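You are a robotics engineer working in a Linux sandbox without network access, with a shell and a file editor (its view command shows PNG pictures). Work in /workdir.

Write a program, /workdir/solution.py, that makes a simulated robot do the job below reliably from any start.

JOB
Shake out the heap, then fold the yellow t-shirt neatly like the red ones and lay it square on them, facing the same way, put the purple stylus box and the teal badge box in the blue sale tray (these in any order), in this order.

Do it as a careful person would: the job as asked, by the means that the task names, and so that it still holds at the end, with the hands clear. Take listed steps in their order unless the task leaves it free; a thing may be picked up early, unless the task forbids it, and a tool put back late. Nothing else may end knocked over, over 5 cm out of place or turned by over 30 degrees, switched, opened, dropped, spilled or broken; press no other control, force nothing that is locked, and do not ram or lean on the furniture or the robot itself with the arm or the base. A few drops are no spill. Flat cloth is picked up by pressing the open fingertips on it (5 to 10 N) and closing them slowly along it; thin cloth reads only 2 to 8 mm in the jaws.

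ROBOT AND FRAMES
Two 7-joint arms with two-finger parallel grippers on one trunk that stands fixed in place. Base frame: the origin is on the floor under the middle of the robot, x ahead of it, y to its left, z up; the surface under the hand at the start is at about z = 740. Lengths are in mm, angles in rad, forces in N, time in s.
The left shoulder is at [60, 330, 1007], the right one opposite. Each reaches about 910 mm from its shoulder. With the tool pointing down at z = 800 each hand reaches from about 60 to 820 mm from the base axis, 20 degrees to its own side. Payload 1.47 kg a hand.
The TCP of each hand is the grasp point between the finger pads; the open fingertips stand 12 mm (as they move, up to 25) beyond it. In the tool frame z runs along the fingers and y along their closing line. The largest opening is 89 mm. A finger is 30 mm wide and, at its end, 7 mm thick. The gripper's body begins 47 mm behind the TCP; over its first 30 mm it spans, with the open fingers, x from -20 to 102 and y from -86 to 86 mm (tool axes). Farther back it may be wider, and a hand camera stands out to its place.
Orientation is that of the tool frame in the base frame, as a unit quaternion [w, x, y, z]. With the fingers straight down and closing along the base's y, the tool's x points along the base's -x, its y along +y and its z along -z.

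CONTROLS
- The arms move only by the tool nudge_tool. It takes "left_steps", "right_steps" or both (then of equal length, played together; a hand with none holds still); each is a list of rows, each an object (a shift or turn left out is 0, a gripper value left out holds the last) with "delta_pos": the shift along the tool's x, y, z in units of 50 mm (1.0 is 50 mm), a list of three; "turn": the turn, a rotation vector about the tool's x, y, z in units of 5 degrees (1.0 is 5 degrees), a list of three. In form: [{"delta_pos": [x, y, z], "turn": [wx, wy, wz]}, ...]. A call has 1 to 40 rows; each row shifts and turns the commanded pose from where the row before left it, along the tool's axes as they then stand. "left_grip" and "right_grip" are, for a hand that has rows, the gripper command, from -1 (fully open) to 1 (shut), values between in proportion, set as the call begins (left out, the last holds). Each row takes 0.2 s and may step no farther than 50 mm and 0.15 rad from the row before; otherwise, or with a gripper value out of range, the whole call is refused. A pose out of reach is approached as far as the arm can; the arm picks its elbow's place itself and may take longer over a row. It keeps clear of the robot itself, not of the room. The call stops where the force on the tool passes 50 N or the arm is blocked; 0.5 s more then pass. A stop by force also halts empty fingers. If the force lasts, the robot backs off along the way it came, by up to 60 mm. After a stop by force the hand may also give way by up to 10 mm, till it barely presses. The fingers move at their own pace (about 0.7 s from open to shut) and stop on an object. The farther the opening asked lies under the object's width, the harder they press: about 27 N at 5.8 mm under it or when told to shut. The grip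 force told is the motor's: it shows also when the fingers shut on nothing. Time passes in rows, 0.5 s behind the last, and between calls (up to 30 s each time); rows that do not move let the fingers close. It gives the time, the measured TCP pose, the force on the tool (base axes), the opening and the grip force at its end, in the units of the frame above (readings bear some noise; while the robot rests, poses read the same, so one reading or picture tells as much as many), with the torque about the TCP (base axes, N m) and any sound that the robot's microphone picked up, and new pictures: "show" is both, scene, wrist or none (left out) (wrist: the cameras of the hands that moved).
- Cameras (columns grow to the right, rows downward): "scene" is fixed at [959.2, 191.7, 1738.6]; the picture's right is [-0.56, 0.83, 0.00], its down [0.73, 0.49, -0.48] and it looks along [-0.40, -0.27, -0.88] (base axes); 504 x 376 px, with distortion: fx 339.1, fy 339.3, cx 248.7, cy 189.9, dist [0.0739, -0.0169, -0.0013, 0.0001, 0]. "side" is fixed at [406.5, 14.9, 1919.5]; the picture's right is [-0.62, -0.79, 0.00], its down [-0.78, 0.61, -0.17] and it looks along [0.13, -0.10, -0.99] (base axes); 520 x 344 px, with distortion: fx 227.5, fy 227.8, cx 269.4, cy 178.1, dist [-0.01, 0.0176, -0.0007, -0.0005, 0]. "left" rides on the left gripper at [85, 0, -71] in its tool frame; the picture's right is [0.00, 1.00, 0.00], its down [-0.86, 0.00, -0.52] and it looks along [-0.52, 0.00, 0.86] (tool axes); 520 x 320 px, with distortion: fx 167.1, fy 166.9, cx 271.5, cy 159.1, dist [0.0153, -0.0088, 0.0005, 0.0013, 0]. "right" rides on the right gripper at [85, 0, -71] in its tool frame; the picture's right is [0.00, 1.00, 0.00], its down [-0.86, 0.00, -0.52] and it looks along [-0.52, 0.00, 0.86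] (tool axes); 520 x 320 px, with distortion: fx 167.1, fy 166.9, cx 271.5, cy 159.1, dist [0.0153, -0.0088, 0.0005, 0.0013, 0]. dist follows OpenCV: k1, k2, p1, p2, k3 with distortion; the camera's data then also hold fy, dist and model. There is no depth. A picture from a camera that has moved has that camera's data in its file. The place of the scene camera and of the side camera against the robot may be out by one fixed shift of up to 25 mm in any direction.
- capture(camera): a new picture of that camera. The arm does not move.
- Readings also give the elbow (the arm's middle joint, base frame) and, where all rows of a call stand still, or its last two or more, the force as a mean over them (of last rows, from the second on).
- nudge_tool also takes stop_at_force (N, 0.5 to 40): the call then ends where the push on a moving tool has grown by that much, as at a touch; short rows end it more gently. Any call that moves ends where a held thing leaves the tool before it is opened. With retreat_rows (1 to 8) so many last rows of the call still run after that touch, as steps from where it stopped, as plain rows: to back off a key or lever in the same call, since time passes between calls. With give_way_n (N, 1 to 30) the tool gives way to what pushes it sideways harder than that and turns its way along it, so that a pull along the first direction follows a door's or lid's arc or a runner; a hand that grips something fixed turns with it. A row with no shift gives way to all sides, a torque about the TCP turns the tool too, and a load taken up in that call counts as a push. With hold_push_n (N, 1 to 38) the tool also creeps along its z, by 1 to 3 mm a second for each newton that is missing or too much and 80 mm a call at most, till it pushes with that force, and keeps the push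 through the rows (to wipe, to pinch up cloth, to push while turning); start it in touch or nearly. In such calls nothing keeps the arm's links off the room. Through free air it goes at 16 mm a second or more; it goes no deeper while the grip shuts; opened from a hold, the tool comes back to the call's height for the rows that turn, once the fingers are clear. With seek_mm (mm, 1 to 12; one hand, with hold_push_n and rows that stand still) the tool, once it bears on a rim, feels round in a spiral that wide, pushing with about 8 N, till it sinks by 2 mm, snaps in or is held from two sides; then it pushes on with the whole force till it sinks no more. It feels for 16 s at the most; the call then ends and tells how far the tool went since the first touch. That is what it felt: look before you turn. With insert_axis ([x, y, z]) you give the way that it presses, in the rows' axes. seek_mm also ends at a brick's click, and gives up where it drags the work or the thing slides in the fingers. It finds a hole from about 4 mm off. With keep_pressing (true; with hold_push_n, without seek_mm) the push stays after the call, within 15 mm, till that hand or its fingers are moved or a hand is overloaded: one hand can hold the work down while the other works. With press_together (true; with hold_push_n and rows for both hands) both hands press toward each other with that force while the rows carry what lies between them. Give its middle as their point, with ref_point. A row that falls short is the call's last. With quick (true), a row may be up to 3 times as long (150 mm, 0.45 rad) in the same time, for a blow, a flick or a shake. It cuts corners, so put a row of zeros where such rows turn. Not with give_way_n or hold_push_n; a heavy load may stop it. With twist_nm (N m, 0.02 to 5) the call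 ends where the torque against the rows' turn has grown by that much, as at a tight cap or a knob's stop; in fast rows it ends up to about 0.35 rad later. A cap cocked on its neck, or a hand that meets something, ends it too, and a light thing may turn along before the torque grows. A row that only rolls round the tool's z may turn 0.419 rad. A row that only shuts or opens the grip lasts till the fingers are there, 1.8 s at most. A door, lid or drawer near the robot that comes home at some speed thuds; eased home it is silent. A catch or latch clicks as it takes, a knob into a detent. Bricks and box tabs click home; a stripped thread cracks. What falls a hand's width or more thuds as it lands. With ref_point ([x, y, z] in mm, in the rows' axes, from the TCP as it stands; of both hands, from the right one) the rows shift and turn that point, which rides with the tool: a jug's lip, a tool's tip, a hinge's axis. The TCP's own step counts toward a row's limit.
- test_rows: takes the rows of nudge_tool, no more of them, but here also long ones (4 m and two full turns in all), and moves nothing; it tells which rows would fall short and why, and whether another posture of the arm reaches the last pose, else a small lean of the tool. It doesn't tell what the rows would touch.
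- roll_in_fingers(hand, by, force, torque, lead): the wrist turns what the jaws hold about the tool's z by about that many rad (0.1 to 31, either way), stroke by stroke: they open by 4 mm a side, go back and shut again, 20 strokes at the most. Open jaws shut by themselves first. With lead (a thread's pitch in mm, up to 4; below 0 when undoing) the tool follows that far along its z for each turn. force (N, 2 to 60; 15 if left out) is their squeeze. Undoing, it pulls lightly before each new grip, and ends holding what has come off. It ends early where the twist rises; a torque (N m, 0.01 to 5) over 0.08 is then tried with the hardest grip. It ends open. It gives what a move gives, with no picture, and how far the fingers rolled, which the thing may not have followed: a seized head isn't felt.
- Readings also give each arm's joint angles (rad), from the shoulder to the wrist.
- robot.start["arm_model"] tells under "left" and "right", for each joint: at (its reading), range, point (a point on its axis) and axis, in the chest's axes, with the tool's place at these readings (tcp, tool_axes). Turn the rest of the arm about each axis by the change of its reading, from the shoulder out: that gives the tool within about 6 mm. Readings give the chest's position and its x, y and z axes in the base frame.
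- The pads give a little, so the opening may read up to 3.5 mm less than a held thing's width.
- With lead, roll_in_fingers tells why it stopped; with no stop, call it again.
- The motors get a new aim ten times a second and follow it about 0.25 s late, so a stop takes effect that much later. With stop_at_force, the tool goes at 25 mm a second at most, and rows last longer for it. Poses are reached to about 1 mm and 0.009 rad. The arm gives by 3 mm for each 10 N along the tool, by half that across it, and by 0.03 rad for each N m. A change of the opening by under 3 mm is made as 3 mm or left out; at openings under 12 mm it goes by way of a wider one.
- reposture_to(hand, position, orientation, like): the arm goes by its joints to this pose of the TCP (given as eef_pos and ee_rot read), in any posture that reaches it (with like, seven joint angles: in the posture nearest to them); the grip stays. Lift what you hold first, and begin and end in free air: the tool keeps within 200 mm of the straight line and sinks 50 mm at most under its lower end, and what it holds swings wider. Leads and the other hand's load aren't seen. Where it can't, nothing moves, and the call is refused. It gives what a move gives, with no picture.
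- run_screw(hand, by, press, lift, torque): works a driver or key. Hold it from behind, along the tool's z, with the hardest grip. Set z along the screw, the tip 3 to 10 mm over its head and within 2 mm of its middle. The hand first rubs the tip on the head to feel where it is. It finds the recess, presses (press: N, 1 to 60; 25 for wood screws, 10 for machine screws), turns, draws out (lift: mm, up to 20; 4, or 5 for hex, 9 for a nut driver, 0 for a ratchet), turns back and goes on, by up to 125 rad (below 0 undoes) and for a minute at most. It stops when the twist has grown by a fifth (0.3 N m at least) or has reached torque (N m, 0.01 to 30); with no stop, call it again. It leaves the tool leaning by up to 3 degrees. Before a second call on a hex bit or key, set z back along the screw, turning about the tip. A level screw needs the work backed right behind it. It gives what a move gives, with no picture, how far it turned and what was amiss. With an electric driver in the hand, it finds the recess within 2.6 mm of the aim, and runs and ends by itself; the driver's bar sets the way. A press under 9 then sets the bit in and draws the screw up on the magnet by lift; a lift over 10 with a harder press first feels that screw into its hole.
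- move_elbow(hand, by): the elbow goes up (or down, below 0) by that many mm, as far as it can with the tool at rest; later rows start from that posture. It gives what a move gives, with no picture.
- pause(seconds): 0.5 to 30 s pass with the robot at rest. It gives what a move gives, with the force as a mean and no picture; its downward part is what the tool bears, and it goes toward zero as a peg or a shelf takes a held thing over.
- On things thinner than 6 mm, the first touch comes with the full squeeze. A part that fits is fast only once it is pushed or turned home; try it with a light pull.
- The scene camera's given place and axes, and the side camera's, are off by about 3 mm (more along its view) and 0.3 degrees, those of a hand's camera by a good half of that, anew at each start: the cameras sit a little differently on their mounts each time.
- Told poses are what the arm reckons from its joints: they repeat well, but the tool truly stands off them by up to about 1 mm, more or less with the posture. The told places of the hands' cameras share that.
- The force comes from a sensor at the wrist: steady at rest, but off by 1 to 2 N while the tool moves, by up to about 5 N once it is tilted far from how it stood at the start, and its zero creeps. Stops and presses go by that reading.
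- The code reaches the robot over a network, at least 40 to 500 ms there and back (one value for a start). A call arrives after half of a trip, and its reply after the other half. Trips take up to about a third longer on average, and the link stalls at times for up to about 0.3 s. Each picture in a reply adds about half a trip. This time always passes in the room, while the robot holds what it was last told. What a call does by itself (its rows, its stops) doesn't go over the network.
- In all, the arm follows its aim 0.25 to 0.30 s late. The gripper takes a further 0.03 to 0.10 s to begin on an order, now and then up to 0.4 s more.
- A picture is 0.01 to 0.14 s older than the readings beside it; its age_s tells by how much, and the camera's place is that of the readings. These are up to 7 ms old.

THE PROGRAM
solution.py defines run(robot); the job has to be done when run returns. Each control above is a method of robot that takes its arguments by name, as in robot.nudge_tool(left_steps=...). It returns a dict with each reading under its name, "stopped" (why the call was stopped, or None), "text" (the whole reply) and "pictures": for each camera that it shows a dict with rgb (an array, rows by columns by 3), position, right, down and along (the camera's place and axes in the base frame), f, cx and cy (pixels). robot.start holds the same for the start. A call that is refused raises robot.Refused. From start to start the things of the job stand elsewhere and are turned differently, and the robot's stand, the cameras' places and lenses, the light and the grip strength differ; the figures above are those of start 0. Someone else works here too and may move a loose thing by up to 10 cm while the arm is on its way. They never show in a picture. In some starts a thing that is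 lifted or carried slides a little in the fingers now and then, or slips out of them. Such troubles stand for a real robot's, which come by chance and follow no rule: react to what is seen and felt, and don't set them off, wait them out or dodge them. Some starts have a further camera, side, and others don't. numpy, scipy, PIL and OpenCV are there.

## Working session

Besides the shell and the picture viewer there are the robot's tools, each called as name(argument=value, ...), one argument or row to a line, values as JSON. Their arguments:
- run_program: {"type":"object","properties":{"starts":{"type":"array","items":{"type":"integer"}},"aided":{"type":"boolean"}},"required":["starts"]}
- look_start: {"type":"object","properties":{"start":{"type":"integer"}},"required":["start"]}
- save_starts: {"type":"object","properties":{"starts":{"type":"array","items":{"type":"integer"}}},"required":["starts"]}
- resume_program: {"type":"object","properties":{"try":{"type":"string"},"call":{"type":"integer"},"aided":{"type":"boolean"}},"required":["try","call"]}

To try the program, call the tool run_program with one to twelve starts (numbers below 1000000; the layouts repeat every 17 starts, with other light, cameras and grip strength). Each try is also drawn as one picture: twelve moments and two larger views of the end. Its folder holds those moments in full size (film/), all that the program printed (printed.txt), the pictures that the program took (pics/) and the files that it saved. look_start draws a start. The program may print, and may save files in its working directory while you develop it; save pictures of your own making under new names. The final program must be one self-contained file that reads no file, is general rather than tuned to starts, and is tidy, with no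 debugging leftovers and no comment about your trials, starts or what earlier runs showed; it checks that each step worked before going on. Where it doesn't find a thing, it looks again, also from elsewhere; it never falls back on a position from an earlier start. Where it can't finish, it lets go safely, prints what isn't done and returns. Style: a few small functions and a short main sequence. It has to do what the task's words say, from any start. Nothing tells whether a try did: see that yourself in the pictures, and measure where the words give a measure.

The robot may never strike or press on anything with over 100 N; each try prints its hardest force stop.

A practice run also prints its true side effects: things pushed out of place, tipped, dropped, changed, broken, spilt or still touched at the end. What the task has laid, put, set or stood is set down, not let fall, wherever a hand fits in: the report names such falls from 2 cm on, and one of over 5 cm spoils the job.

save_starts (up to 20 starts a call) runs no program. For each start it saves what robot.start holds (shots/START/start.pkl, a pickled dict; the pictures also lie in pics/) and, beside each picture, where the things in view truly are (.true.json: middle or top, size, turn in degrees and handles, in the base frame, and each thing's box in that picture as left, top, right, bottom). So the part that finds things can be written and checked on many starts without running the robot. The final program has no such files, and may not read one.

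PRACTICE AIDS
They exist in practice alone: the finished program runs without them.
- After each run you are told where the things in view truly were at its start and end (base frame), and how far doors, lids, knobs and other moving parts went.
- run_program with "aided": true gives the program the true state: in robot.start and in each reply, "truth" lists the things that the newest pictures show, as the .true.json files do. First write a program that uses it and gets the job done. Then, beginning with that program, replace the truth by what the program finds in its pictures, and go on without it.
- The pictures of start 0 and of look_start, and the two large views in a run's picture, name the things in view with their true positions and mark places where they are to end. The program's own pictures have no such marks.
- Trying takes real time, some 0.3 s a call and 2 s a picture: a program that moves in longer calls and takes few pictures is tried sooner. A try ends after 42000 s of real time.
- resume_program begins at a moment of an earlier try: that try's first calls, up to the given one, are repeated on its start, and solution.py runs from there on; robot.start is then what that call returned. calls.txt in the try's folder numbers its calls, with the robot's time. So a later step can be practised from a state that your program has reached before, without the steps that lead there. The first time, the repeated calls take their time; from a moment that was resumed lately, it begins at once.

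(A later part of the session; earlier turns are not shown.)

```bash
cd /workdir; cat dev/logger.py dev/x2.py; cat dev/lg.sh; cat dev/show.py
```

```text
import time as _time
class _Logged:
    def __init__(s, robot):
        s._r = robot; s.start = robot.start; s.Refused = robot.Refused; s.n = 0; s.truth = {}; s.note(robot.start)
    def note(s, r):
        for t in r.get("truth", []) or []:
            if isinstance(t, dict) and not ("red" in t.get("name", "") and t["centre"][2] < 760): s.truth[t["name"]] = t
    def __getattr__(s, name):
        f = getattr(s._r, name)
        def call(**k):
            import inspect
            t0 = _time.time(); r = f(**k); s.n += 1; s.note(r)
            who = "<".join([q.function for q in inspect.stack(0)[1:7] if q.function not in ("play", "move", "run", "_run", "<module>", "through", "<lambda>")][:3])
            if "left_eef_pos" in r:
                rows = len(k.get("left_steps") or k.get("right_steps") or [])
                line = f"{s.n} {_time.strftime('%H:%M')} {who} rows={rows} t={r['time_s']} real={_time.time()-t0:.0f} " + " ".join(
                    f"{h[0].upper()}{np.round(r[h+'_eef_pos']).astype(int).tolist()} F{np.round(r[h+'_wrist_force']).astype(int).tolist()} w{r[h+'_width']}".replace(", ", ",") for h in HANDS if name != "nudge_tool" or h + "_steps" in k) + (f" STOP {r['stopped']}" if r["stopped"] else "")
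                for word in ("thud", "short", "sound", "hear"):
                    if word in r.get("text", ""): i = r["text"].index(word); line += " | " + r["text"][max(0, i - 60):i + 80].replace("\n", " ")
                _say(line)
            for t in r.get("truth", []) or []:
                if isinstance(t, dict) and "yellow" in t.get("name", ""): _say("      " + str({a: b for a, b in t.items() if a not in ("name", "box")}).replace(".0", "").replace(", ", ","))
            return r
        return call
def _say(*a):
    import builtins
    open("log.txt", "a").write(" ".join(map(str, a)) + "\n")


def must(ok):
    if not ok: raise Trouble("move failed")

def pinch(arms, grips, opening=44, press=None):
    above = {hand: [raised(at, 120), raised(at, 50)] for hand, at in grips.items()}
    if press:
        must(arms.move({h: above[h] + [raised(at, 32)] for h, at in grips.items()}, [500, 400, 150], opening))
        arms.move({h: raised(at, -3) for h, at in grips.items()}, 25, stop_at_force=press)
    else:
        must(arms.move({h: above[h] + [raised(at, 8), raised(at, -0.5)] for h, at in grips.items()}, [500, 400, 220, 60], opening))
    arms.move({hand: [arms.pose[hand], arms.shifted(hand, dz=12)] for hand in grips}, 100, 0)
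    return holding(arms, grips)

def arc(a, b, h, n=5):
    out = []
    for t in np.linspace(0, 1, n + 1)[1:]:
        p = a + (b - a) * t; p[2] += h * np.sin(np.pi * t) ** 0.8 if t < 1 else 0; out.append(p)
    return out

def fold(arms, picks, end, rise=0.36, **kw):
    grips = {h: pinch_pose(h, a, hd) for h, (a, b, hd) in picks.items()}
    _say("pinched", pinch(arms, grips, **kw))
    must(arms.move({h: arc(arms.pose[h], pose(b, end, *grips[h][3:]), rise * distance(a, b)) for h, (a, b, hd) in picks.items()}, 200))
    away = {h: unit(b - a) for h, (a, b, hd) in picks.items()}
    must(arms.move({h: [arms.shifted(h, *(18 * d)), arms.shifted(h, *(40 * d), 4), arms.shifted(h, *(45 * d), 80)] for h, d in away.items()}, [45, 100, 300], 36))

def box(s):
    (c, (a, b), t) = cv2.minAreaRect(s.outline.astype(np.float32)); d = toward(t)
    if abs(d[0]) < 0.707: d, a, b = across(d), b, a
    d = d * np.sign(d[0]); _say("box", np.round(c), round(a), round(b), round(bearing(d), 1)); return np.array(c), d, a, b

def probe(robot, arms, paths):
    rows = arms.timed(paths, [500] * len(paths["left"])); call = {}
    for hand, poses in rows.items():
        places, rotations = frames(hand, poses); before = Rotation.concatenate([arms.aim[hand][1], rotations])[:-1].inv()
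        call[hand + "_steps"] = [{"delta_pos": (s / 50).round(6).tolist(), "turn": (np.degrees(t) / 5).round(6).tolist()} for s, t in zip(before.apply(np.diff(np.vstack([arms.aim[hand][0], places]), axis=0)), (before * rotations).as_rotvec())]
    try: r = robot.test_rows(**call)
    except robot.Refused as e: return "refused " + str(e)
    return str({k: v for k, v in r.items() if k != "truth"})[:420]

def run(robot):
    robot = _Logged(robot); arms = Arms(robot)
    lane, xe = 10, 245; px, py = 395, -360
    if hasattr(robot._r, "test_rows"):
      for near, far, yc, un, uf in [(300, 630, 0, 168, 235), (300, 630, -80, 168, 235), (300, 630, -130, 168, 235), (300, 630, -180, 168, 235), (300, 630, 60, -168, -235), (300, 630, 130, -168, -235), (300, 630, 180, -168, -235),
                                  (370, 720, 0, 235, 168), (370, 720, 0, -235, -168), (330, 660, 0, 0, 0), (360, 560, 0, 0, 0)]:
        nh, fh = ("left", "right") if un >= 0 else ("right", "left"); e = lambda u: np.sign(u) * (220 - abs(u))
        mk = lambda x, u: [pose([x, yc - u], 120, 0), pose([x, yc - u], 0, 0), pose([x, yc - np.sign(u) * 104], 0.72 * max(abs(u) - 104, 0), 0), pose([x, yc - e(u)], 10, 0)]
        _say("probe", near, far, yc, un, uf, probe(robot, arms, {nh: mk(near, un), fh: mk(far, uf)}))
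    look_at_shirt(arms, lane); own = np.array(robot.truth["yellow t-shirt"]["own_corners"])[:2, :2]
    a, b = own[np.argsort(-own[:, 1])]; d = unit(a - b); n = across(d)
    grips = {"left": pinch_pose("left", a - 19 * d + 5 * n, bearing(d)), "right": pinch_pose("right", b + 19 * d + 5 * n, bearing(-d))}
    _say("pinched", pinch(arms, grips)); span = 322
    both = lambda x, z, y=0: {h: pose([x, lane + y + SIDE[h] * span / 2], z, 90 * SIDE[h]) for h in HANDS}
    through = lambda S, v, **k: must(arms.move({h: [s[h] for s in S] for h in HANDS}, v, **k))
    X = xe + 30; top = both(X + 510, 510); down = [both(X + 440, 430), both(X + 150, 200)]
    through([both(700, 250), top, top] + down, [400, 400, 400, 280, 280], show="wrist")
    shake = [both(650, 480), both(680, 580), both(680, 450), both(700, 590), both(720, 450), both(740, 560), top, top, top]; vs = [500, 500, 700, 700, 700, 700, 300, 300, 300]
    through(shake + down, vs + [280, 280], show="wrist")
    through(shake + [both(X + 450, 440, 45), both(X + 340, 345, -45), both(X + 150, 200)], vs + [280, 280, 280], show="wrist")
    through(shake + down, vs + [500, 400], show="wrist")
    through(shake[:2] + [both(X + 510, 530), both(X + 510, 530), both(X + 400, 520), both(X + 490, 470), both(X + 440, 430), both(X + 150, 200)], [500, 500, 400, 400, 700, 500, 280, 280], show="wrist")
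    span = 316
    through([both(X + 20, 50), both(X, 8), both(X, 1)], [250, 150, 50])
    arms.move({h: [arms.pose[h], arms.pose[h], arms.shifted(h, dz=80)] for h in HANDS}, [100, 100, 300], 44)
    s = look_at_shirt(arms, lane); sh = Shirt(s); _say("shirt", sh.centre, sh.angle, sh.score)
    F = 110
    for near, far in (("left", "right"), ("right", "left")):
        k = SIDE[far]; L = sh.local(s.outline); L = L[(L[:, 1] > 300) & (L[:, 1] < 400)]; u, v = L[(k * L[:, 0]).argmax()]; u = min(abs(u) - 14, 245); v = min(v, 345); _say("sleeve", u, v)
        hd = sh.angle if sh.angle < 180 else sh.angle - 360
        fold(arms, {far: (sh.at([k * u, v]), sh.at([k * (2 * F - u + 4), v]), hd), near: (sh.at([k * 168, 22]), sh.at([k * (2 * F - 161), 22]), hd)}, 9)
        must(arms.move({h: pose([450, lane + 200 * SIDE[h]], 200, 0) for h in HANDS}))
        look_at_shirt(arms, lane)
    c, d, a, b = box(look_at_shirt(arms, lane)); n = across(d)
    fold(arms, {h: (c - d * (a / 2 - 6) + n * SIDE[h] * 78, c + d * (a / 2 - 38) + n * SIDE[h] * 78, bearing(n * SIDE[h])) for h in HANDS}, 18, 0.4, opening=50)
    c, d, a, b = box(look_at_shirt(arms, lane)); n = across(d); e = c - d * (a / 2 - 10)
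    arms.move({"left": pose([450, 330], 285, 0)})
    _say("pinched", pinch(arms, {"right": pose(e, 0, bearing(n))}, 60, 5))
    must(arms.move({"right": [pose(e + 50 * d, 120, bearing(n)), pose(e + 140 * d, 255, bearing(n)), pose(e + 140 * d, 305, bearing(n)), pose([px + 110, py], 305, -90)] + [pose([px + 110, py], 305, -90)] * 3}, 250, show="both"))
    must(arms.move({"right": [pose([px + x, py], z, -90) for x, z in ((110, 275), (20, 205), (-60, 120), (-100, 58))]}, 160, show="scene"))
    arms.move({"right": [arms.pose["right"], arms.pose["right"], arms.shifted("right", dz=80)]}, [100, 100, 300], 56)
    box(Sight(photograph(arms, {"right": [arms.shifted("right", dz=60), pose([px - 20, py], 250, 0, 25)]}), [px, py], 400, 55))
#!/bin/bash
# compact log: drop repeated truth lines, shorten the rest
python3 - "$@" <<'P'
import sys,re
for d in sys.argv[1:]:
    print('==',d); last=None
    for l in open(d+'/log.txt'):
        l=l.rstrip()
        if l.startswith('      {'):
            t=eval(l); k=(str(t.get('own_corners')).replace(' ',''),str(t.get('neck')).replace(' ',''),t.get('lies_open'),t.get('top_z'))
            if k!=last and not __import__('os').environ.get('Q'): print('       ',*k)
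            last=k
        else: print(l.replace('<_run_code','').replace('<_run_module_as_main','').replace('_run_code','')[:int(__import__('os').environ.get('W',200))])
P
import sys,json,numpy as np,cv2,glob,os
sys.path.insert(0,'/workdir/dev'); from geo import *
def load(f):
    p=json.load(open(f.replace('.png','.json'))); p['rgb']=cv2.imread(f)[:,:,::-1].copy(); return p
def sheet(ims,cols,out,w=None):
    if w: ims=[cv2.resize(i,(w,int(i.shape[0]*w/i.shape[1])),interpolation=cv2.INTER_CUBIC if w>i.shape[1] else cv2.INTER_AREA) for i in ims]
    H=max(i.shape[0] for i in ims); W=max(i.shape[1] for i in ims)
    ims=[np.pad(i,((0,H-i.shape[0]),(0,W-i.shape[1]),(0,0))) for i in ims]
    while len(ims)%cols: ims.append(np.zeros_like(ims[0]))
    cv2.imwrite(out,np.vstack([np.hstack(ims[i:i+cols]) for i in range(0,len(ims),cols)])[:,:,::-1])
def lab(im,t):
    im=np.ascontiguousarray(im); cv2.putText(im,t,(4,14),0,0.45,(0,0,0),3); cv2.putText(im,t,(4,14),0,0.45,(0,255,255),1); return im
if __name__=='__main__':
    cols=int(sys.argv[1]); w=int(sys.argv[2]); fs=[f for f in sys.argv[3:] if f.endswith('.png')]
    sheet([lab(cv2.imread(f)[:,:,::-1],f.split('/')[-3][:12]+' '+os.path.basename(f)[:-4]) for f in fs],cols,'/workdir/view/a.png',w)
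```

```bash
cd /workdir; ls runs; ls runs/007*/ runs/007*/pics | head -60; W=220 Q=1 dev/lg.sh runs/007*; cat dev/x1.py; cat dev/rec.py
```

```text
002_start1
003_start2
003_start5
003_start7
004_start1
004_start3
005_start1
006_start1
007_start1
runs/007_start1/:
calls.txt
film
film.png
log.txt
pics
printed.txt
solution.py

runs/007_start1/pics:
040_left.json
040_left.png
040_right.json
040_right.png
040_scene.json
040_scene.png
055_left.json
055_left.png
055_right.json
055_right.png
059_left.json
059_left.png
059_right.json
059_right.png
060_left.json
060_left.png
060_right.json
060_right.png
062_left.json
062_left.png
062_right.json
062_right.png
064_left.json
064_left.png
064_right.json
064_right.png
065_left.json
065_left.png
065_right.json
065_right.png
069_left.json
069_left.png
069_right.json
069_right.png
077_left.json
077_left.png
077_right.json
077_right.png
084_left.json
084_left.png
084_right.json
084_right.png
086_left.json
086_left.png
086_right.json
086_right.png
092_left.json
092_left.png
092_right.json
092_right.png
== runs/007_start1
1 12:48 unwind<__init__ rows=0 t=77.8 real=4 L[450,330,1050] F[0,0,0] w57.9 R[451,-151,1150] F[2,1,0] w58.2
2 12:48 unwind<__init__ rows=0 t=80.0 real=6 L[450,330,1050] F[0,0,0] w57.9 R[450,-330,1050] F[0,0,0] w58.2
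probe 300 630 0 168 235 {'stopped': None, 'text': 'every row is in reach', 'every row is in reach': '', 'pictures': {}}
probe 300 630 -80 168 235 {'stopped': None, 'text': 'every row is in reach', 'every row is in reach': '', 'pictures': {}}
probe 300 630 -130 168 235 {'stopped': None, 'text': 'every row is in reach', 'every row is in reach': '', 'pictures': {}}
probe 300 630 -180 168 235 {'stopped': None, 'text': 'every row is in reach', 'every row is in reach': '', 'pictures': {}}
probe 300 630 60 -168 -235 {'stopped': None, 'text': 'every row is in reach', 'every row is in reach': '', 'pictures': {}}
probe 300 630 130 -168 -235 {'stopped': None, 'text': 'every row is in reach', 'every row is in reach': '', 'pictures': {}}
probe 300 630 180 -168 -235 {'stopped': None, 'text': 'every row is in reach', 'every row is in reach': '', 'pictures': {}}
probe 370 720 0 235 168 {'stopped': None, 'text': 'left hand would fall short: row 6 (row 6: the arm would meet the other arm; short by 26.0 mm and 0.0 rad; another posture of the arm reaches the last pose)', 'left hand 
probe 370 720 0 -235 -168 {'stopped': None, 'text': 'every row is in reach', 'every row is in reach': '', 'pictures': {}}
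probe 330 660 0 0 0 {'stopped': None, 'text': 'every row is in reach', 'every row is in reach': '', 'pictures': {}}
probe 360 560 0 0 0 {'stopped': None, 'text': 'every row is in reach', 'every row is in reach': '', 'pictures': {}}
14 12:48 photograph<look_at_shirt rows=4 t=83.7 real=7 L[462,140,1148] F[0,0,-1] w89.0 R[462,-122,1148] F[2,0,0] w89.0
15 12:49 pinch rows=8 t=86.2 real=14 L[698,154,766] F[0,0,3] w43.5 R[636,-157,766] F[0,0,4] w43.5
16 12:49 pinch rows=2 t=88.9 real=57 L[697,153,776] F[0,0,0] w2.6 R[635,-156,776] F[0,0,0] w2.6
pinched True
17 12:51  rows=18 t=93.2 real=92 L[424,171,965] F[0,0,0] w2.6 R[424,-152,965] F[0,0,0] w1.9
18 12:53  rows=23 t=98.8 real=110 L[425,171,965] F[0,0,0] w2.6 R[425,-152,964] F[0,0,0] w1.9
19 12:55  rows=24 t=104.5 real=119 L[424,172,965] F[0,0,0] w2.6 R[425,-152,964] F[0,0,0] w1.9
20 12:56  rows=21 t=109.7 real=99 L[424,172,965] F[0,0,0] w2.6 R[425,-152,965] F[0,0,0] w1.9
21 12:58  rows=19 t=114.6 real=94 L[425,172,965] F[0,0,0] w2.6 R[425,-153,965] F[0,0,0] w1.9
22 12:59  rows=7 t=116.7 real=42 L[275,168,767] F[0,1,5] w2.6 R[275,-149,768] F[0,0,7] w1.9
23 13:00  rows=4 t=119.5 real=66 L[274,169,846] F[0,0,0] w44.5 R[275,-149,846] F[0,0,0] w44.5
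24 13:00 photograph<look_at_shirt rows=7 t=122.4 real=26 L[462,140,1148] F[0,0,0] w89.0 R[462,-120,1148] F[2,1,0] w89.0
shirt [491.12677801   2.93071993] -0.2081331491949891 0.0797916296577802
sleeve 188.44670564068824 345
25 13:01 pinch<fold rows=8 t=125.0 real=20 L[278,-165,766] F[0,0,6] w44.8 R[603,-186,768] F[-1,1,8] w45.1
26 13:01 pinch<fold rows=2 t=126.4 real=42 L[278,-163,774] F[0,0,0] w2.9 R[601,-187,775] F[0,0,0] w4.5
pinched True
27 13:03 fold rows=7 t=128.5 real=72 L[279,-54,773] F[0,0,0] w2.9 R[601,-33,774] F[0,0,3] w3.8
28 13:04 fold rows=6 t=131.2 real=69 L[279,-10,852] F[0,0,0] w35.5 R[602,11,852] F[0,0,0] w35.8
29 13:04  rows=3 t=133.3 real=7 L[449,210,964] F[0,0,0] w35.5 R[450,-191,965] F[0,0,0] w36.5
30 13:04 photograph<look_at_shirt rows=4 t=135.4 real=8 L[462,138,1148] F[1,0,0] w89.0 R[462,-120,1148] F[1,0,0] w89.0
sleeve 193.412550385432 328.12039600105055
31 13:04 pinch<fold rows=8 t=137.9 real=22 L[587,196,768] F[0,-1,9] w44.8 R[276,173,767] F[0,-1,7] w44.2
32 13:07 pinch<fold rows=2 t=144.6 real=192 L[585,198,777] F[0,0,0] w5.1 R[278,171,776] F[0,0,1] w1.9
pinched True
33 13:09 fold rows=7 t=146.7 real=61 L[586,34,775] F[0,0,3] w5.1 R[278,62,774] F[0,0,1] w1.9
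34 13:09 fold rows=6 t=149.4 real=51 L[585,-11,852] F[0,0,0] w36.5 R[279,16,854] F[0,0,0] w35.8
35 13:09  rows=3 t=151.5 real=5 L[450,209,964] F[0,0,0] w36.5 R[450,-191,965] F[0,0,0] w35.8
36 13:10 photograph<look_at_shirt rows=4 t=154.2 real=8 L[463,140,1148] F[1,0,0] w89.0 R[463,-120,1147] F[2,1,0] w89.0
37 13:10 photograph<look_at_shirt rows=3 t=156.5 real=7 L[462,139,1148] F[1,0,-1] w89.0 R[462,-120,1148] F[2,1,0] w89.0
box [449.   7.] 423 211 -3.8
38 13:10 pinch<fold rows=8 t=158.9 real=15 L[250,99,766] F[1,1,7] w50.9 R[238,-58,766] F[0,-1,6] w49.9
39 13:10 pinch<fold rows=2 t=160.6 real=34 L[249,99,776] F[0,0,0] w2.9 R[238,-59,777] F[0,0,0] w1.6
pinched True
40 13:12 fold rows=16 t=164.6 real=115 L[628,74,783] F[0,-1,2] w2.9 R[617,-83,782] F[0,0,1] w1.6
41 13:14 fold rows=6 t=166.5 real=82 L[673,71,862] F[0,0,0] w35.8 R[662,-85,862] F[0,0,0] w35.5
42 13:14 photograph<look_at_shirt rows=7 t=169.4 real=33 L[462,139,1148] F[1,0,-1] w88.3 R[464,-121,1148] F[2,1,0] w89.0
box [548.   3.] 212 222 -0.0
43 13:15  rows=3 t=171.7 real=10 L[451,328,1051] F[0,0,0] w88.3
44 13:15 pinch rows=7 t=173.8 real=9 R[452,2,796] F[0,0,0] w60.2
45 13:16 pinch rows=7 t=176.3 real=59 R[453,3,766] F[0,0,2] w60.2 STOP stopped in row 7 (right hand): the force on the tool changed by as much as was asked; the commanded pose now lies on the row's line, as far along as 
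46 13:17 pinch rows=2 t=178.0 real=57 R[452,2,777] F[0,0,0] w5.8
pinched True
47 13:19  rows=20 t=182.7 real=161 R[507,-359,1071] F[0,0,0] w5.1
48 13:22  rows=12 t=186.7 real=144 R[295,-360,826] F[1,0,2] w5.1
49 13:23  rows=4 t=188.6 real=69 R[295,-360,906] F[0,0,0] w56.0
50 13:23 photograph rows=6 t=191.3 real=14 R[365,-359,1015] F[2,1,-1] w89.0
box [ 404. -362.] 286 192 -0.0


def pinch(arms, grips, opening=44, press=None):
    above = {hand: [raised(at, 120), raised(at, 50)] for hand, at in grips.items()}
    if press:
        arms.move({h: above[h] + [raised(at, 32)] for h, at in grips.items()}, [600, 400, 150], opening)
        arms.move({h: raised(at, -3) for h, at in grips.items()}, 25, stop_at_force=press)
    else:
        arms.move({h: above[h] + [raised(at, 8), raised(at, -1)] for h, at in grips.items()}, [600, 400, 220, 60], opening)
    arms.move({hand: [arms.pose[hand], arms.shifted(hand, dz=12)] for hand in grips}, 100, 0)
    return holding(arms, grips)

def arc(a, b, h, n=5):
    out = []
    for t in np.linspace(0, 1, n + 1)[1:]:
        p = a + (b - a) * t; p[2] += h * np.sin(np.pi * t) ** 0.8 if t < 1 else 0; out.append(p)
    return out

def fold(arms, picks, end, rise=0.36, **kw):
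    grips = {h: pinch_pose(h, a, hd) for h, (a, b, hd) in picks.items()}
    _say("pinched", pinch(arms, grips, **kw))
    arms.move({h: arc(arms.pose[h], pose(b, end, *grips[h][3:]), rise * distance(a, b)) for h, (a, b, hd) in picks.items()}, 200)
    release(arms, list(picks), {h: 35 * unit(b - a) for h, (a, b, hd) in picks.items()})

def box(s):
    (c, (a, b), t) = cv2.minAreaRect(s.outline.astype(np.float32)); d = toward(t)
    if abs(d[0]) < 0.707: d, a, b = across(d), b, a
    d = d * np.sign(d[0]); _say("box", np.round(c), round(a), round(b), round(bearing(d), 1)); return np.array(c), d, a, b

def run(robot):
    robot = _Logged(robot); arms = Arms(robot)
    if robot.start["time_s"] < 5: return blind(robot, arms)
    lane, xe = 33, 245; px, py = 395, -360
    look_at_shirt(arms, lane); own = np.array(robot.truth["yellow t-shirt"]["own_corners"])[:2, :2]
    a, b = own[np.argsort(-own[:, 1])]; d = unit(a - b); n = across(d)
    grips = {"left": pinch_pose("left", a - 19 * d + 5 * n, bearing(d)), "right": pinch_pose("right", b + 19 * d + 5 * n, bearing(-d))}
    _say("pinched", pinch(arms, grips)); span = distance(a, b) - 38 - 10
    both = lambda x, z: {h: pose([x, lane + SIDE[h] * span / 2], z, 90 * SIDE[h]) for h in HANDS}
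    through = lambda S, v, **k: arms.move({h: [s[h] for s in S] for h in HANDS}, v, **k)
    through([both(600, 200), both(450, 480), both(400, 580), both(400, 450), both(380, 600), both(350, 470), both(300, 600), both(xe + 10, 560)] + [both(xe + 10, 560)] * 3, [400, 500, 500, 700, 700, 700, 700, 200, 200, 200, 200])
    span += 60; through([both(xe + 10, 560)], 50, stop_at_force=2.5); span = distance(arms.tip("left"), arms.tip("right")) - 4; _say("span", span)
    robot.capture(camera="scene")
    through([both(xe + 10, 510), both(xe + 80, 420), both(xe + 470, 40), both(xe + 505, 8)], [200, 200, 280, 150])
    l, r = arms.pose["left"], arms.pose["right"]
    arms.move({"left": raised(l, -7), "right": r}, 50)
    arms.move({"left": [raised(l, -7), raised(l, -7), raised(l, 80)], "right": [r, r + [35, 0, 0, 0, 0], r + [35, 0, 80, 0, 0]]}, [100, 100, 300], 44)
    look_at_shirt(arms, lane)

    def frame():
        own = np.array(robot.truth["yellow t-shirt"]["own_corners"]); h = own[:2, :2]; a, b = h[np.argsort(-h[:, 1])]; d = unit(a - b); n = across(d)
        cuffs = own[2:][np.argsort(-own[2:, 1])]
        return (lambda u, v: (a + b) / 2 + u * d + v * n), cuffs, (lambda p: ((p[:2] - (a + b) / 2) @ d, (p[:2] - (a + b) / 2) @ n))
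    P, cuffs, UV = frame(); picks = {}; under = {}
    for h, c in zip(HANDS, cuffs):
        u, v = UV(c); under[h] = abs(u) < 170 and v < 430 and c[2] < 743.5; _say("cuff", h, round(u), round(v), c[2], under[h])
        if not under[h] and distance((abs(u), v), (290, 368)) > 35: picks[h] = (c[:2] + 8 * unit(P(SIDE[h] * 172, 360) - c[:2]), P(SIDE[h] * 278, 358), 0)
    if picks:
        fold(arms, picks, 8, 0.25); look_at_shirt(arms, lane); P, cuffs, UV = frame()
    F = 106
    for ch, hh, c in (("right", "left", cuffs[0]), ("left", "right", cuffs[1])):
        s = SIDE[hh]; u, v = (168, 370) if under[hh] else (abs(UV(c)[0]) - 20, UV(c)[1] - 22)
        fold(arms, {ch: (P(s * u, v), P(s * (2 * F - u + 8), v), 0), hh: (P(s * 168, 22), P(s * (2 * F - 168 + 8), 22), 0)}, 14)
        arms.move({h: pose([450, lane + 200 * SIDE[h]], 250, 0) for h in HANDS})
    c, d, a, b = box(look_at_shirt(arms, lane)); n = across(d)
    fold(arms, {h: (c + d * (a / 2 - 8) + n * SIDE[h] * (b / 2 - 28), c - d * (a / 2 - 28) + n * SIDE[h] * (b / 2 - 28), bearing(n * SIDE[h])) for h in HANDS}, 24, 0.4, opening=52)
    c, d, a, b = box(look_at_shirt(arms, lane)); n = across(d); e = c + d * (a / 2 - 10); w = b / 2 - 28
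    g = {"left": pose(e + n * w, 4, bearing(-n), 25), "right": pose(e - n * w, 0, bearing(-n))}
    _say("pinched", pinch(arms, g, 60, 8))
    st = lambda x, y, z: {h: pose([x, y + w * SIDE[h]], z, -90, g[h][4]) for h in HANDS}
    through([st(e[0] - 50, e[1], 120), st(e[0] - 130, e[1], 250), st(e[0] - 130, e[1] - 30, 305), st(px + 110, py, 305)] + [st(px + 110, py, 305)] * 3, 220)
    robot.capture(camera="scene"); robot.capture(camera="side")
    through([st(px + 110, py, 275), st(px + 20, py, 205), st(px - 60, py, 120), st(px - 102, py, 56)], 160)
    release(arms, HANDS, {h: np.array([-25, 0]) for h in HANDS}, 50)
    arms.move({"left": [arms.shifted("left", dz=100), pose([450, 200], 285, 0)], "right": [arms.shifted("right", dz=100), pose([px - 20, py], 250, 0, 25)]})
    c, d, a, b = box(Sight(photograph(arms, {"right": pose([px - 20, py], 250, 0, 25)}), [px, py], 400, 55)); e = c - d * (a / 2 - 10)
    _say("pinched", pinch(arms, {"right": pose(e, 41, -90)}, 60, 8))
    arms.move({"right": [pose([e[0] + 50, py], 160, -90), pose([px + 110, py], 305, -90)] + [pose([px + 110, py], 305, -90)] * 3}, 220)
    robot.capture(camera="scene"); robot.capture(camera="side")
    arms.move({"right": [pose([px + x, py], z, -90) for x, z in ((110, 275), (20, 205), (-60, 120), (-102, 56))]}, 160)
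    release(arms, ["right"], {"right": np.array([-25, 0])}, 50)
    photograph(arms, {"right": [arms.shifted("right", dz=100), pose([px - 20, py], 250, 0, 25)]})

def blind(robot, arms):
    T = robot.truth; lane = (T["folded red t-shirt"]["centre"][1] + 107 + T["sale tray"]["top"][1] - 85) / 2
    hp = np.array(T["yellow t-shirt"]["centre"][:2]); s = Sight(photograph(arms, {"right": pose(hp - [110, 0], 300, 0, 30)}), hp, 400, 10)
    near = s.outline[distance(s.outline, SHOULDER["right"][:2]) < 740]
    e = hang_and_trail(arms, "right", corner_grip("right", s, near[distance(near, s.middle).argmax()]), lane); s = look_at_shirt(arms, lane)
    arms.move({"right": pose([450, -330], 285, 0)})
    e = hang_and_trail(arms, "left", corner_grip("left", s, s.farthest(e)), lane); s = look_at_shirt(arms, lane)
    b = s.farthest(e); g, turn = pair_grips(s, s.farthest(b), b); spread(arms, g, lane, turn); s = look_at_shirt(arms, lane)
import sys,time; sys.path[:0]=['/workdir/dev','/workdir/sim']; from run import *
G=program(); globals().update({k:v for k,v in G.items() if k[0]!='_'})
def draw(s,sh=None,pts=(),text=''):
    im=np.where(s.views[0][1][...,None]&((s.plan.y>s.middle[1])|~s.views[-1][1])[...,None],s.views[0][0],s.views[-1][0]).astype(np.uint8).copy(); px=lambda p:tuple(int(v) for v in s.plan.cells(p)[::-1])
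    for p in s.outline[::2]: im[px(p)[::-1]]=(0,0,0)
    if sh:
        for p,m in zip(sh.at(sh.EDGE),sh.matches()): cv2.circle(im,px(p),1,(int(255*(1-m)),int(255*m),255*int(m<0.3)),-1)
        cv2.circle(im,px(sh.at(PRINT)),4,(255,255,255),1)
    for p in pts: cv2.circle(im,px(p[:2]),5,(0,0,255),2)
    return lab(im[::-1,::-1][50:-20,30:-30],text)
def real_sight(f,w=58,**k):
    P=[load(f),load(f.replace('left','right'))]; P=[dict(p,covered=hand_mask(p,w)) for p in P]
    return Sight(P,[560,(P[0]['position'][1]+P[1]['position'][1])/2],**k)
if __name__=='__main__':
    ims=[]
    for f,cr in [('004_start1/pics/022',1),('004_start1/pics/034',1),('004_start3/pics/022',1),('004_start3/pics/034',0),('005_start1/pics/047',0),('005_start1/pics/056',1),('006_start1/pics/055',0),('006_start1/pics/062',0)]:
        s=real_sight('/workdir/runs/'+f+'_left.png',89 if '006' in f else 58); t=time.time()
        ends=[s.outline[(s.outline@v).argmax()] for v in([-0.9,0.4],[-0.9,-0.4])]
        sh=Shirt(s,Crease(*ends,s.middle) if cr else None); ims.append(draw(s,sh,text=f'{f[:10]} {sh.score:.2f} {time.time()-t:.1f}s'))
    sheet(ims,4,'/workdir/view/a.png')
```

View /workdir/start0/pics/000_scene.png

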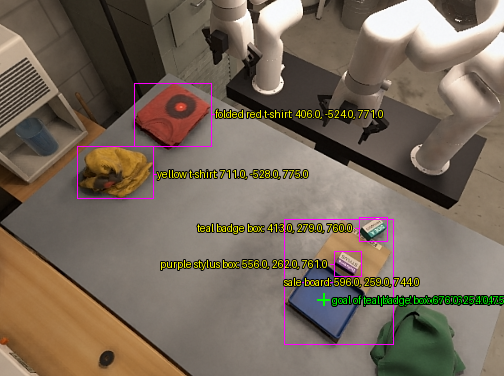

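```bash
cd /workdir; python3 dev/show.py 3 520 runs/006_start1/pics/055_left.png runs/006_start1/pics/055_right.png runs/006_start1/pics/062_left.png runs/007_start1/pics/069_left.png runs/007_start1/pics/077_left.png runs/007_start1/pics/084_left.png runs/007_start1/pics/086_left.png runs/007_start1/pics/092_left.png runs/007_start1/pics/055_left.png; ls runs/007_start1/pics | tail; ls runs/006_start1/pics
```

```text
092_right.json
092_right.png
098_right.json
098_right.png
098_scene.json
098_scene.png
099_scene.json
099_scene.png
101_right.json
101_right.png
040_left.json
040_left.png
040_right.json
040_right.png
040_scene.json
040_scene.png
043_left.json
043_left.png
043_right.json
043_right.png
050_scene.json
050_scene.png
055_left.json
055_left.png
055_right.json
055_right.png
062_left.json
062_left.png
062_right.json
062_right.png
076_left.json
076_left.png
076_right.json
076_right.png
078_left.json
078_left.png
078_right.json
078_right.png
```

View /workdir/view/a.png

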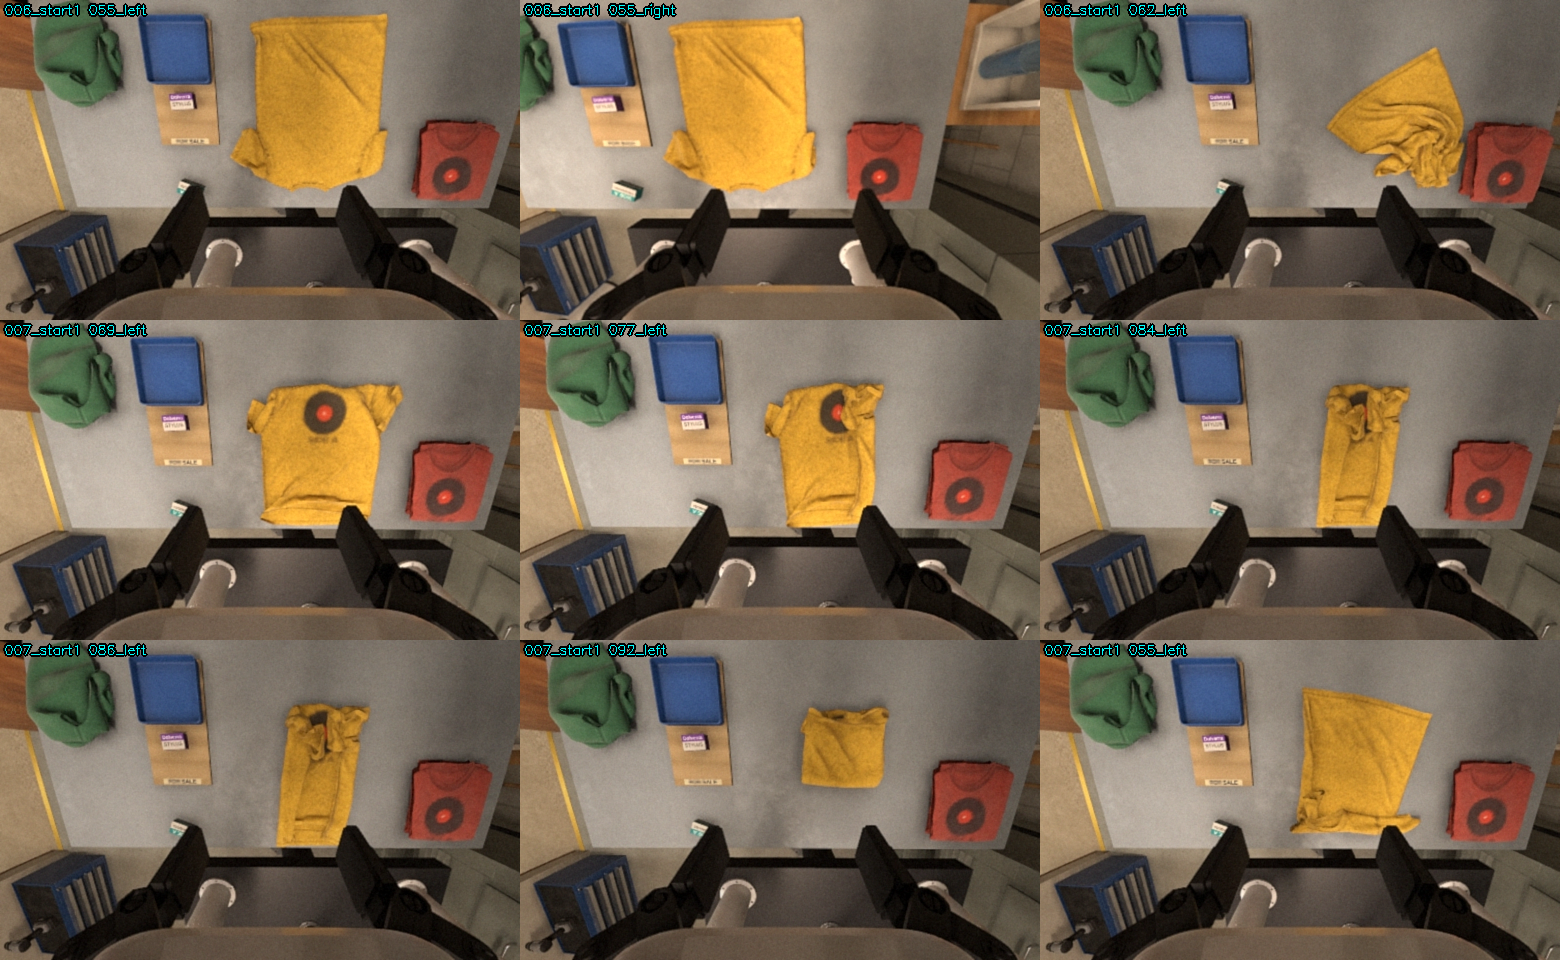

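```bash
cd /workdir; cat dev/geo.py; cat shots/0/pics/*left.true.json 2>/dev/null | head -c 2500; ls shots/0 shots/0/pics; python3 dev/show.py 4 480 $(for i in 0 1 2 3 4 5 6 7 8 9 10 11 12 13 14 15; do ls shots/$i/pics/*left.png; done)
```

```text
import numpy as np, cv2
def proj(p,P):
    P=np.asarray(P,float); d=P-np.asarray(p['position'])
    z=d@np.asarray(p['along']); x=d@np.asarray(p['right'])/z; y=d@np.asarray(p['down'])/z
    k1,k2,p1,p2,k3=p.get('dist',[0]*5); r2=np.minimum(x*x+y*y,4)
    f=1+k1*r2+k2*r2*r2+k3*r2**3
    xd=x*f+2*p1*x*y+p2*(r2+2*x*x); yd=y*f+p1*(r2+2*y*y)+2*p2*x*y
    u=p['f']*xd+p['cx']; v=p.get('fy',p['f'])*yd+p['cy']
    bad=(z<=1)|(x*x+y*y>4)
    return np.stack([np.where(bad,-99,u),np.where(bad,-99,v)],-1)
def ortho(p,z=740,x0=100,x1=1100,y0=-800,y1=900,res=2.0):
    xs=np.arange(x1,x0,-res); ys=np.arange(y1,y0,-res)
    X,Y=np.meshgrid(xs,ys,indexing='ij')
    uv=proj(p,np.stack([X,Y,np.full_like(X,z)],-1)).astype(np.float32)
    return cv2.remap(p['rgb'],uv[...,0],uv[...,1],cv2.INTER_CUBIC)
def grid(im,x0=100,x1=1100,y0=-800,y1=900,res=2.0,step=100):
    im=im.copy()
    for x in range(int(np.ceil(x0/step)*step),int(x1)+1,step):
        r=int((x1-x)/res); cv2.line(im,(0,r),(12,r),(0,255,255),1); cv2.putText(im,str(x),(14,r+4),0,0.35,(0,255,255),1)
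        for y in range(int(np.ceil(y0/step)*step),int(y1)+1,step):
            cv2.circle(im,(int((y1-y)/res),r),1,(0,255,255),-1)
    for y in range(int(np.ceil(y0/step)*step),int(y1)+1,step):
        c=int((y1-y)/res); cv2.putText(im,str(y),(c-12,12),0,0.35,(0,255,255),1)
    return im
{"time_s": 0.0, "things": [{"name": "yellow t-shirt", "centre": [711.0, -528.0, 775.0], "corners": [[737.0, -439.0, 752.0], [605.0, -456.0, 744.0], [719.0, -641.0, 743.0], [812.0, -595.0, 747.0]], "top_z": 867.0, "own_corners": [[631.0, -521.0, 742.0], [707.0, -505.0, 741.0], [724.0, -627.0, 741.0], [653.0, -453.0, 743.0]], "lies_open": 0.17, "neck": [802.0, -584.0, 742.0], "box": [37, 176, 120, 245]}, {"name": "purple stylus box", "centre": [556.0, 262.0, 761.0], "size": [60.0, 40.0, 24.0], "yaw": -91.0, "tilt": 0, "foot_top_z": [749.0, 773.0], "box": [323, 158, 350, 175]}, {"name": "sale tray", "top": [676.0, 254.0, 753.0], "size": [154.0, 144.0], "yaw": -94.0}, {"name": "teal badge box", "centre": [413.0, 279.0, 760.0], "size": [70.0, 40.0, 28.0], "yaw": -23.0, "tilt": 8, "foot_top_z": [740.0, 779.0], "box": [339, 96, 374, 133]}, {"name": "sale board", "centre": [596.0, 259.0, 744.0], "size": [170.0, 320.0, 9.0], "yaw": -94.0, "tilt": 0, "foot_top_z": [740.0, 749.0], "box": [295, 120, 382, 211]}, {"name": "folded red t-shirt", "centre": [406.0, -524.0, 771.0], "size": [215.0, 244.0, 21.0], "yaw": -91.0, "tilt": 0, "foot_top_z": [761.0, 781.0], "box": [-33, 52, 77, 158]}]}shots/0:
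pics
start.pkl

shots/0/pics:
000_left.json
000_left.png
000_left.true.json
000_right.json
000_right.png
000_right.true.json
000_scene.json
000_scene.png
000_scene.true.json
000_side.json
000_side.png
000_side.true.json
```

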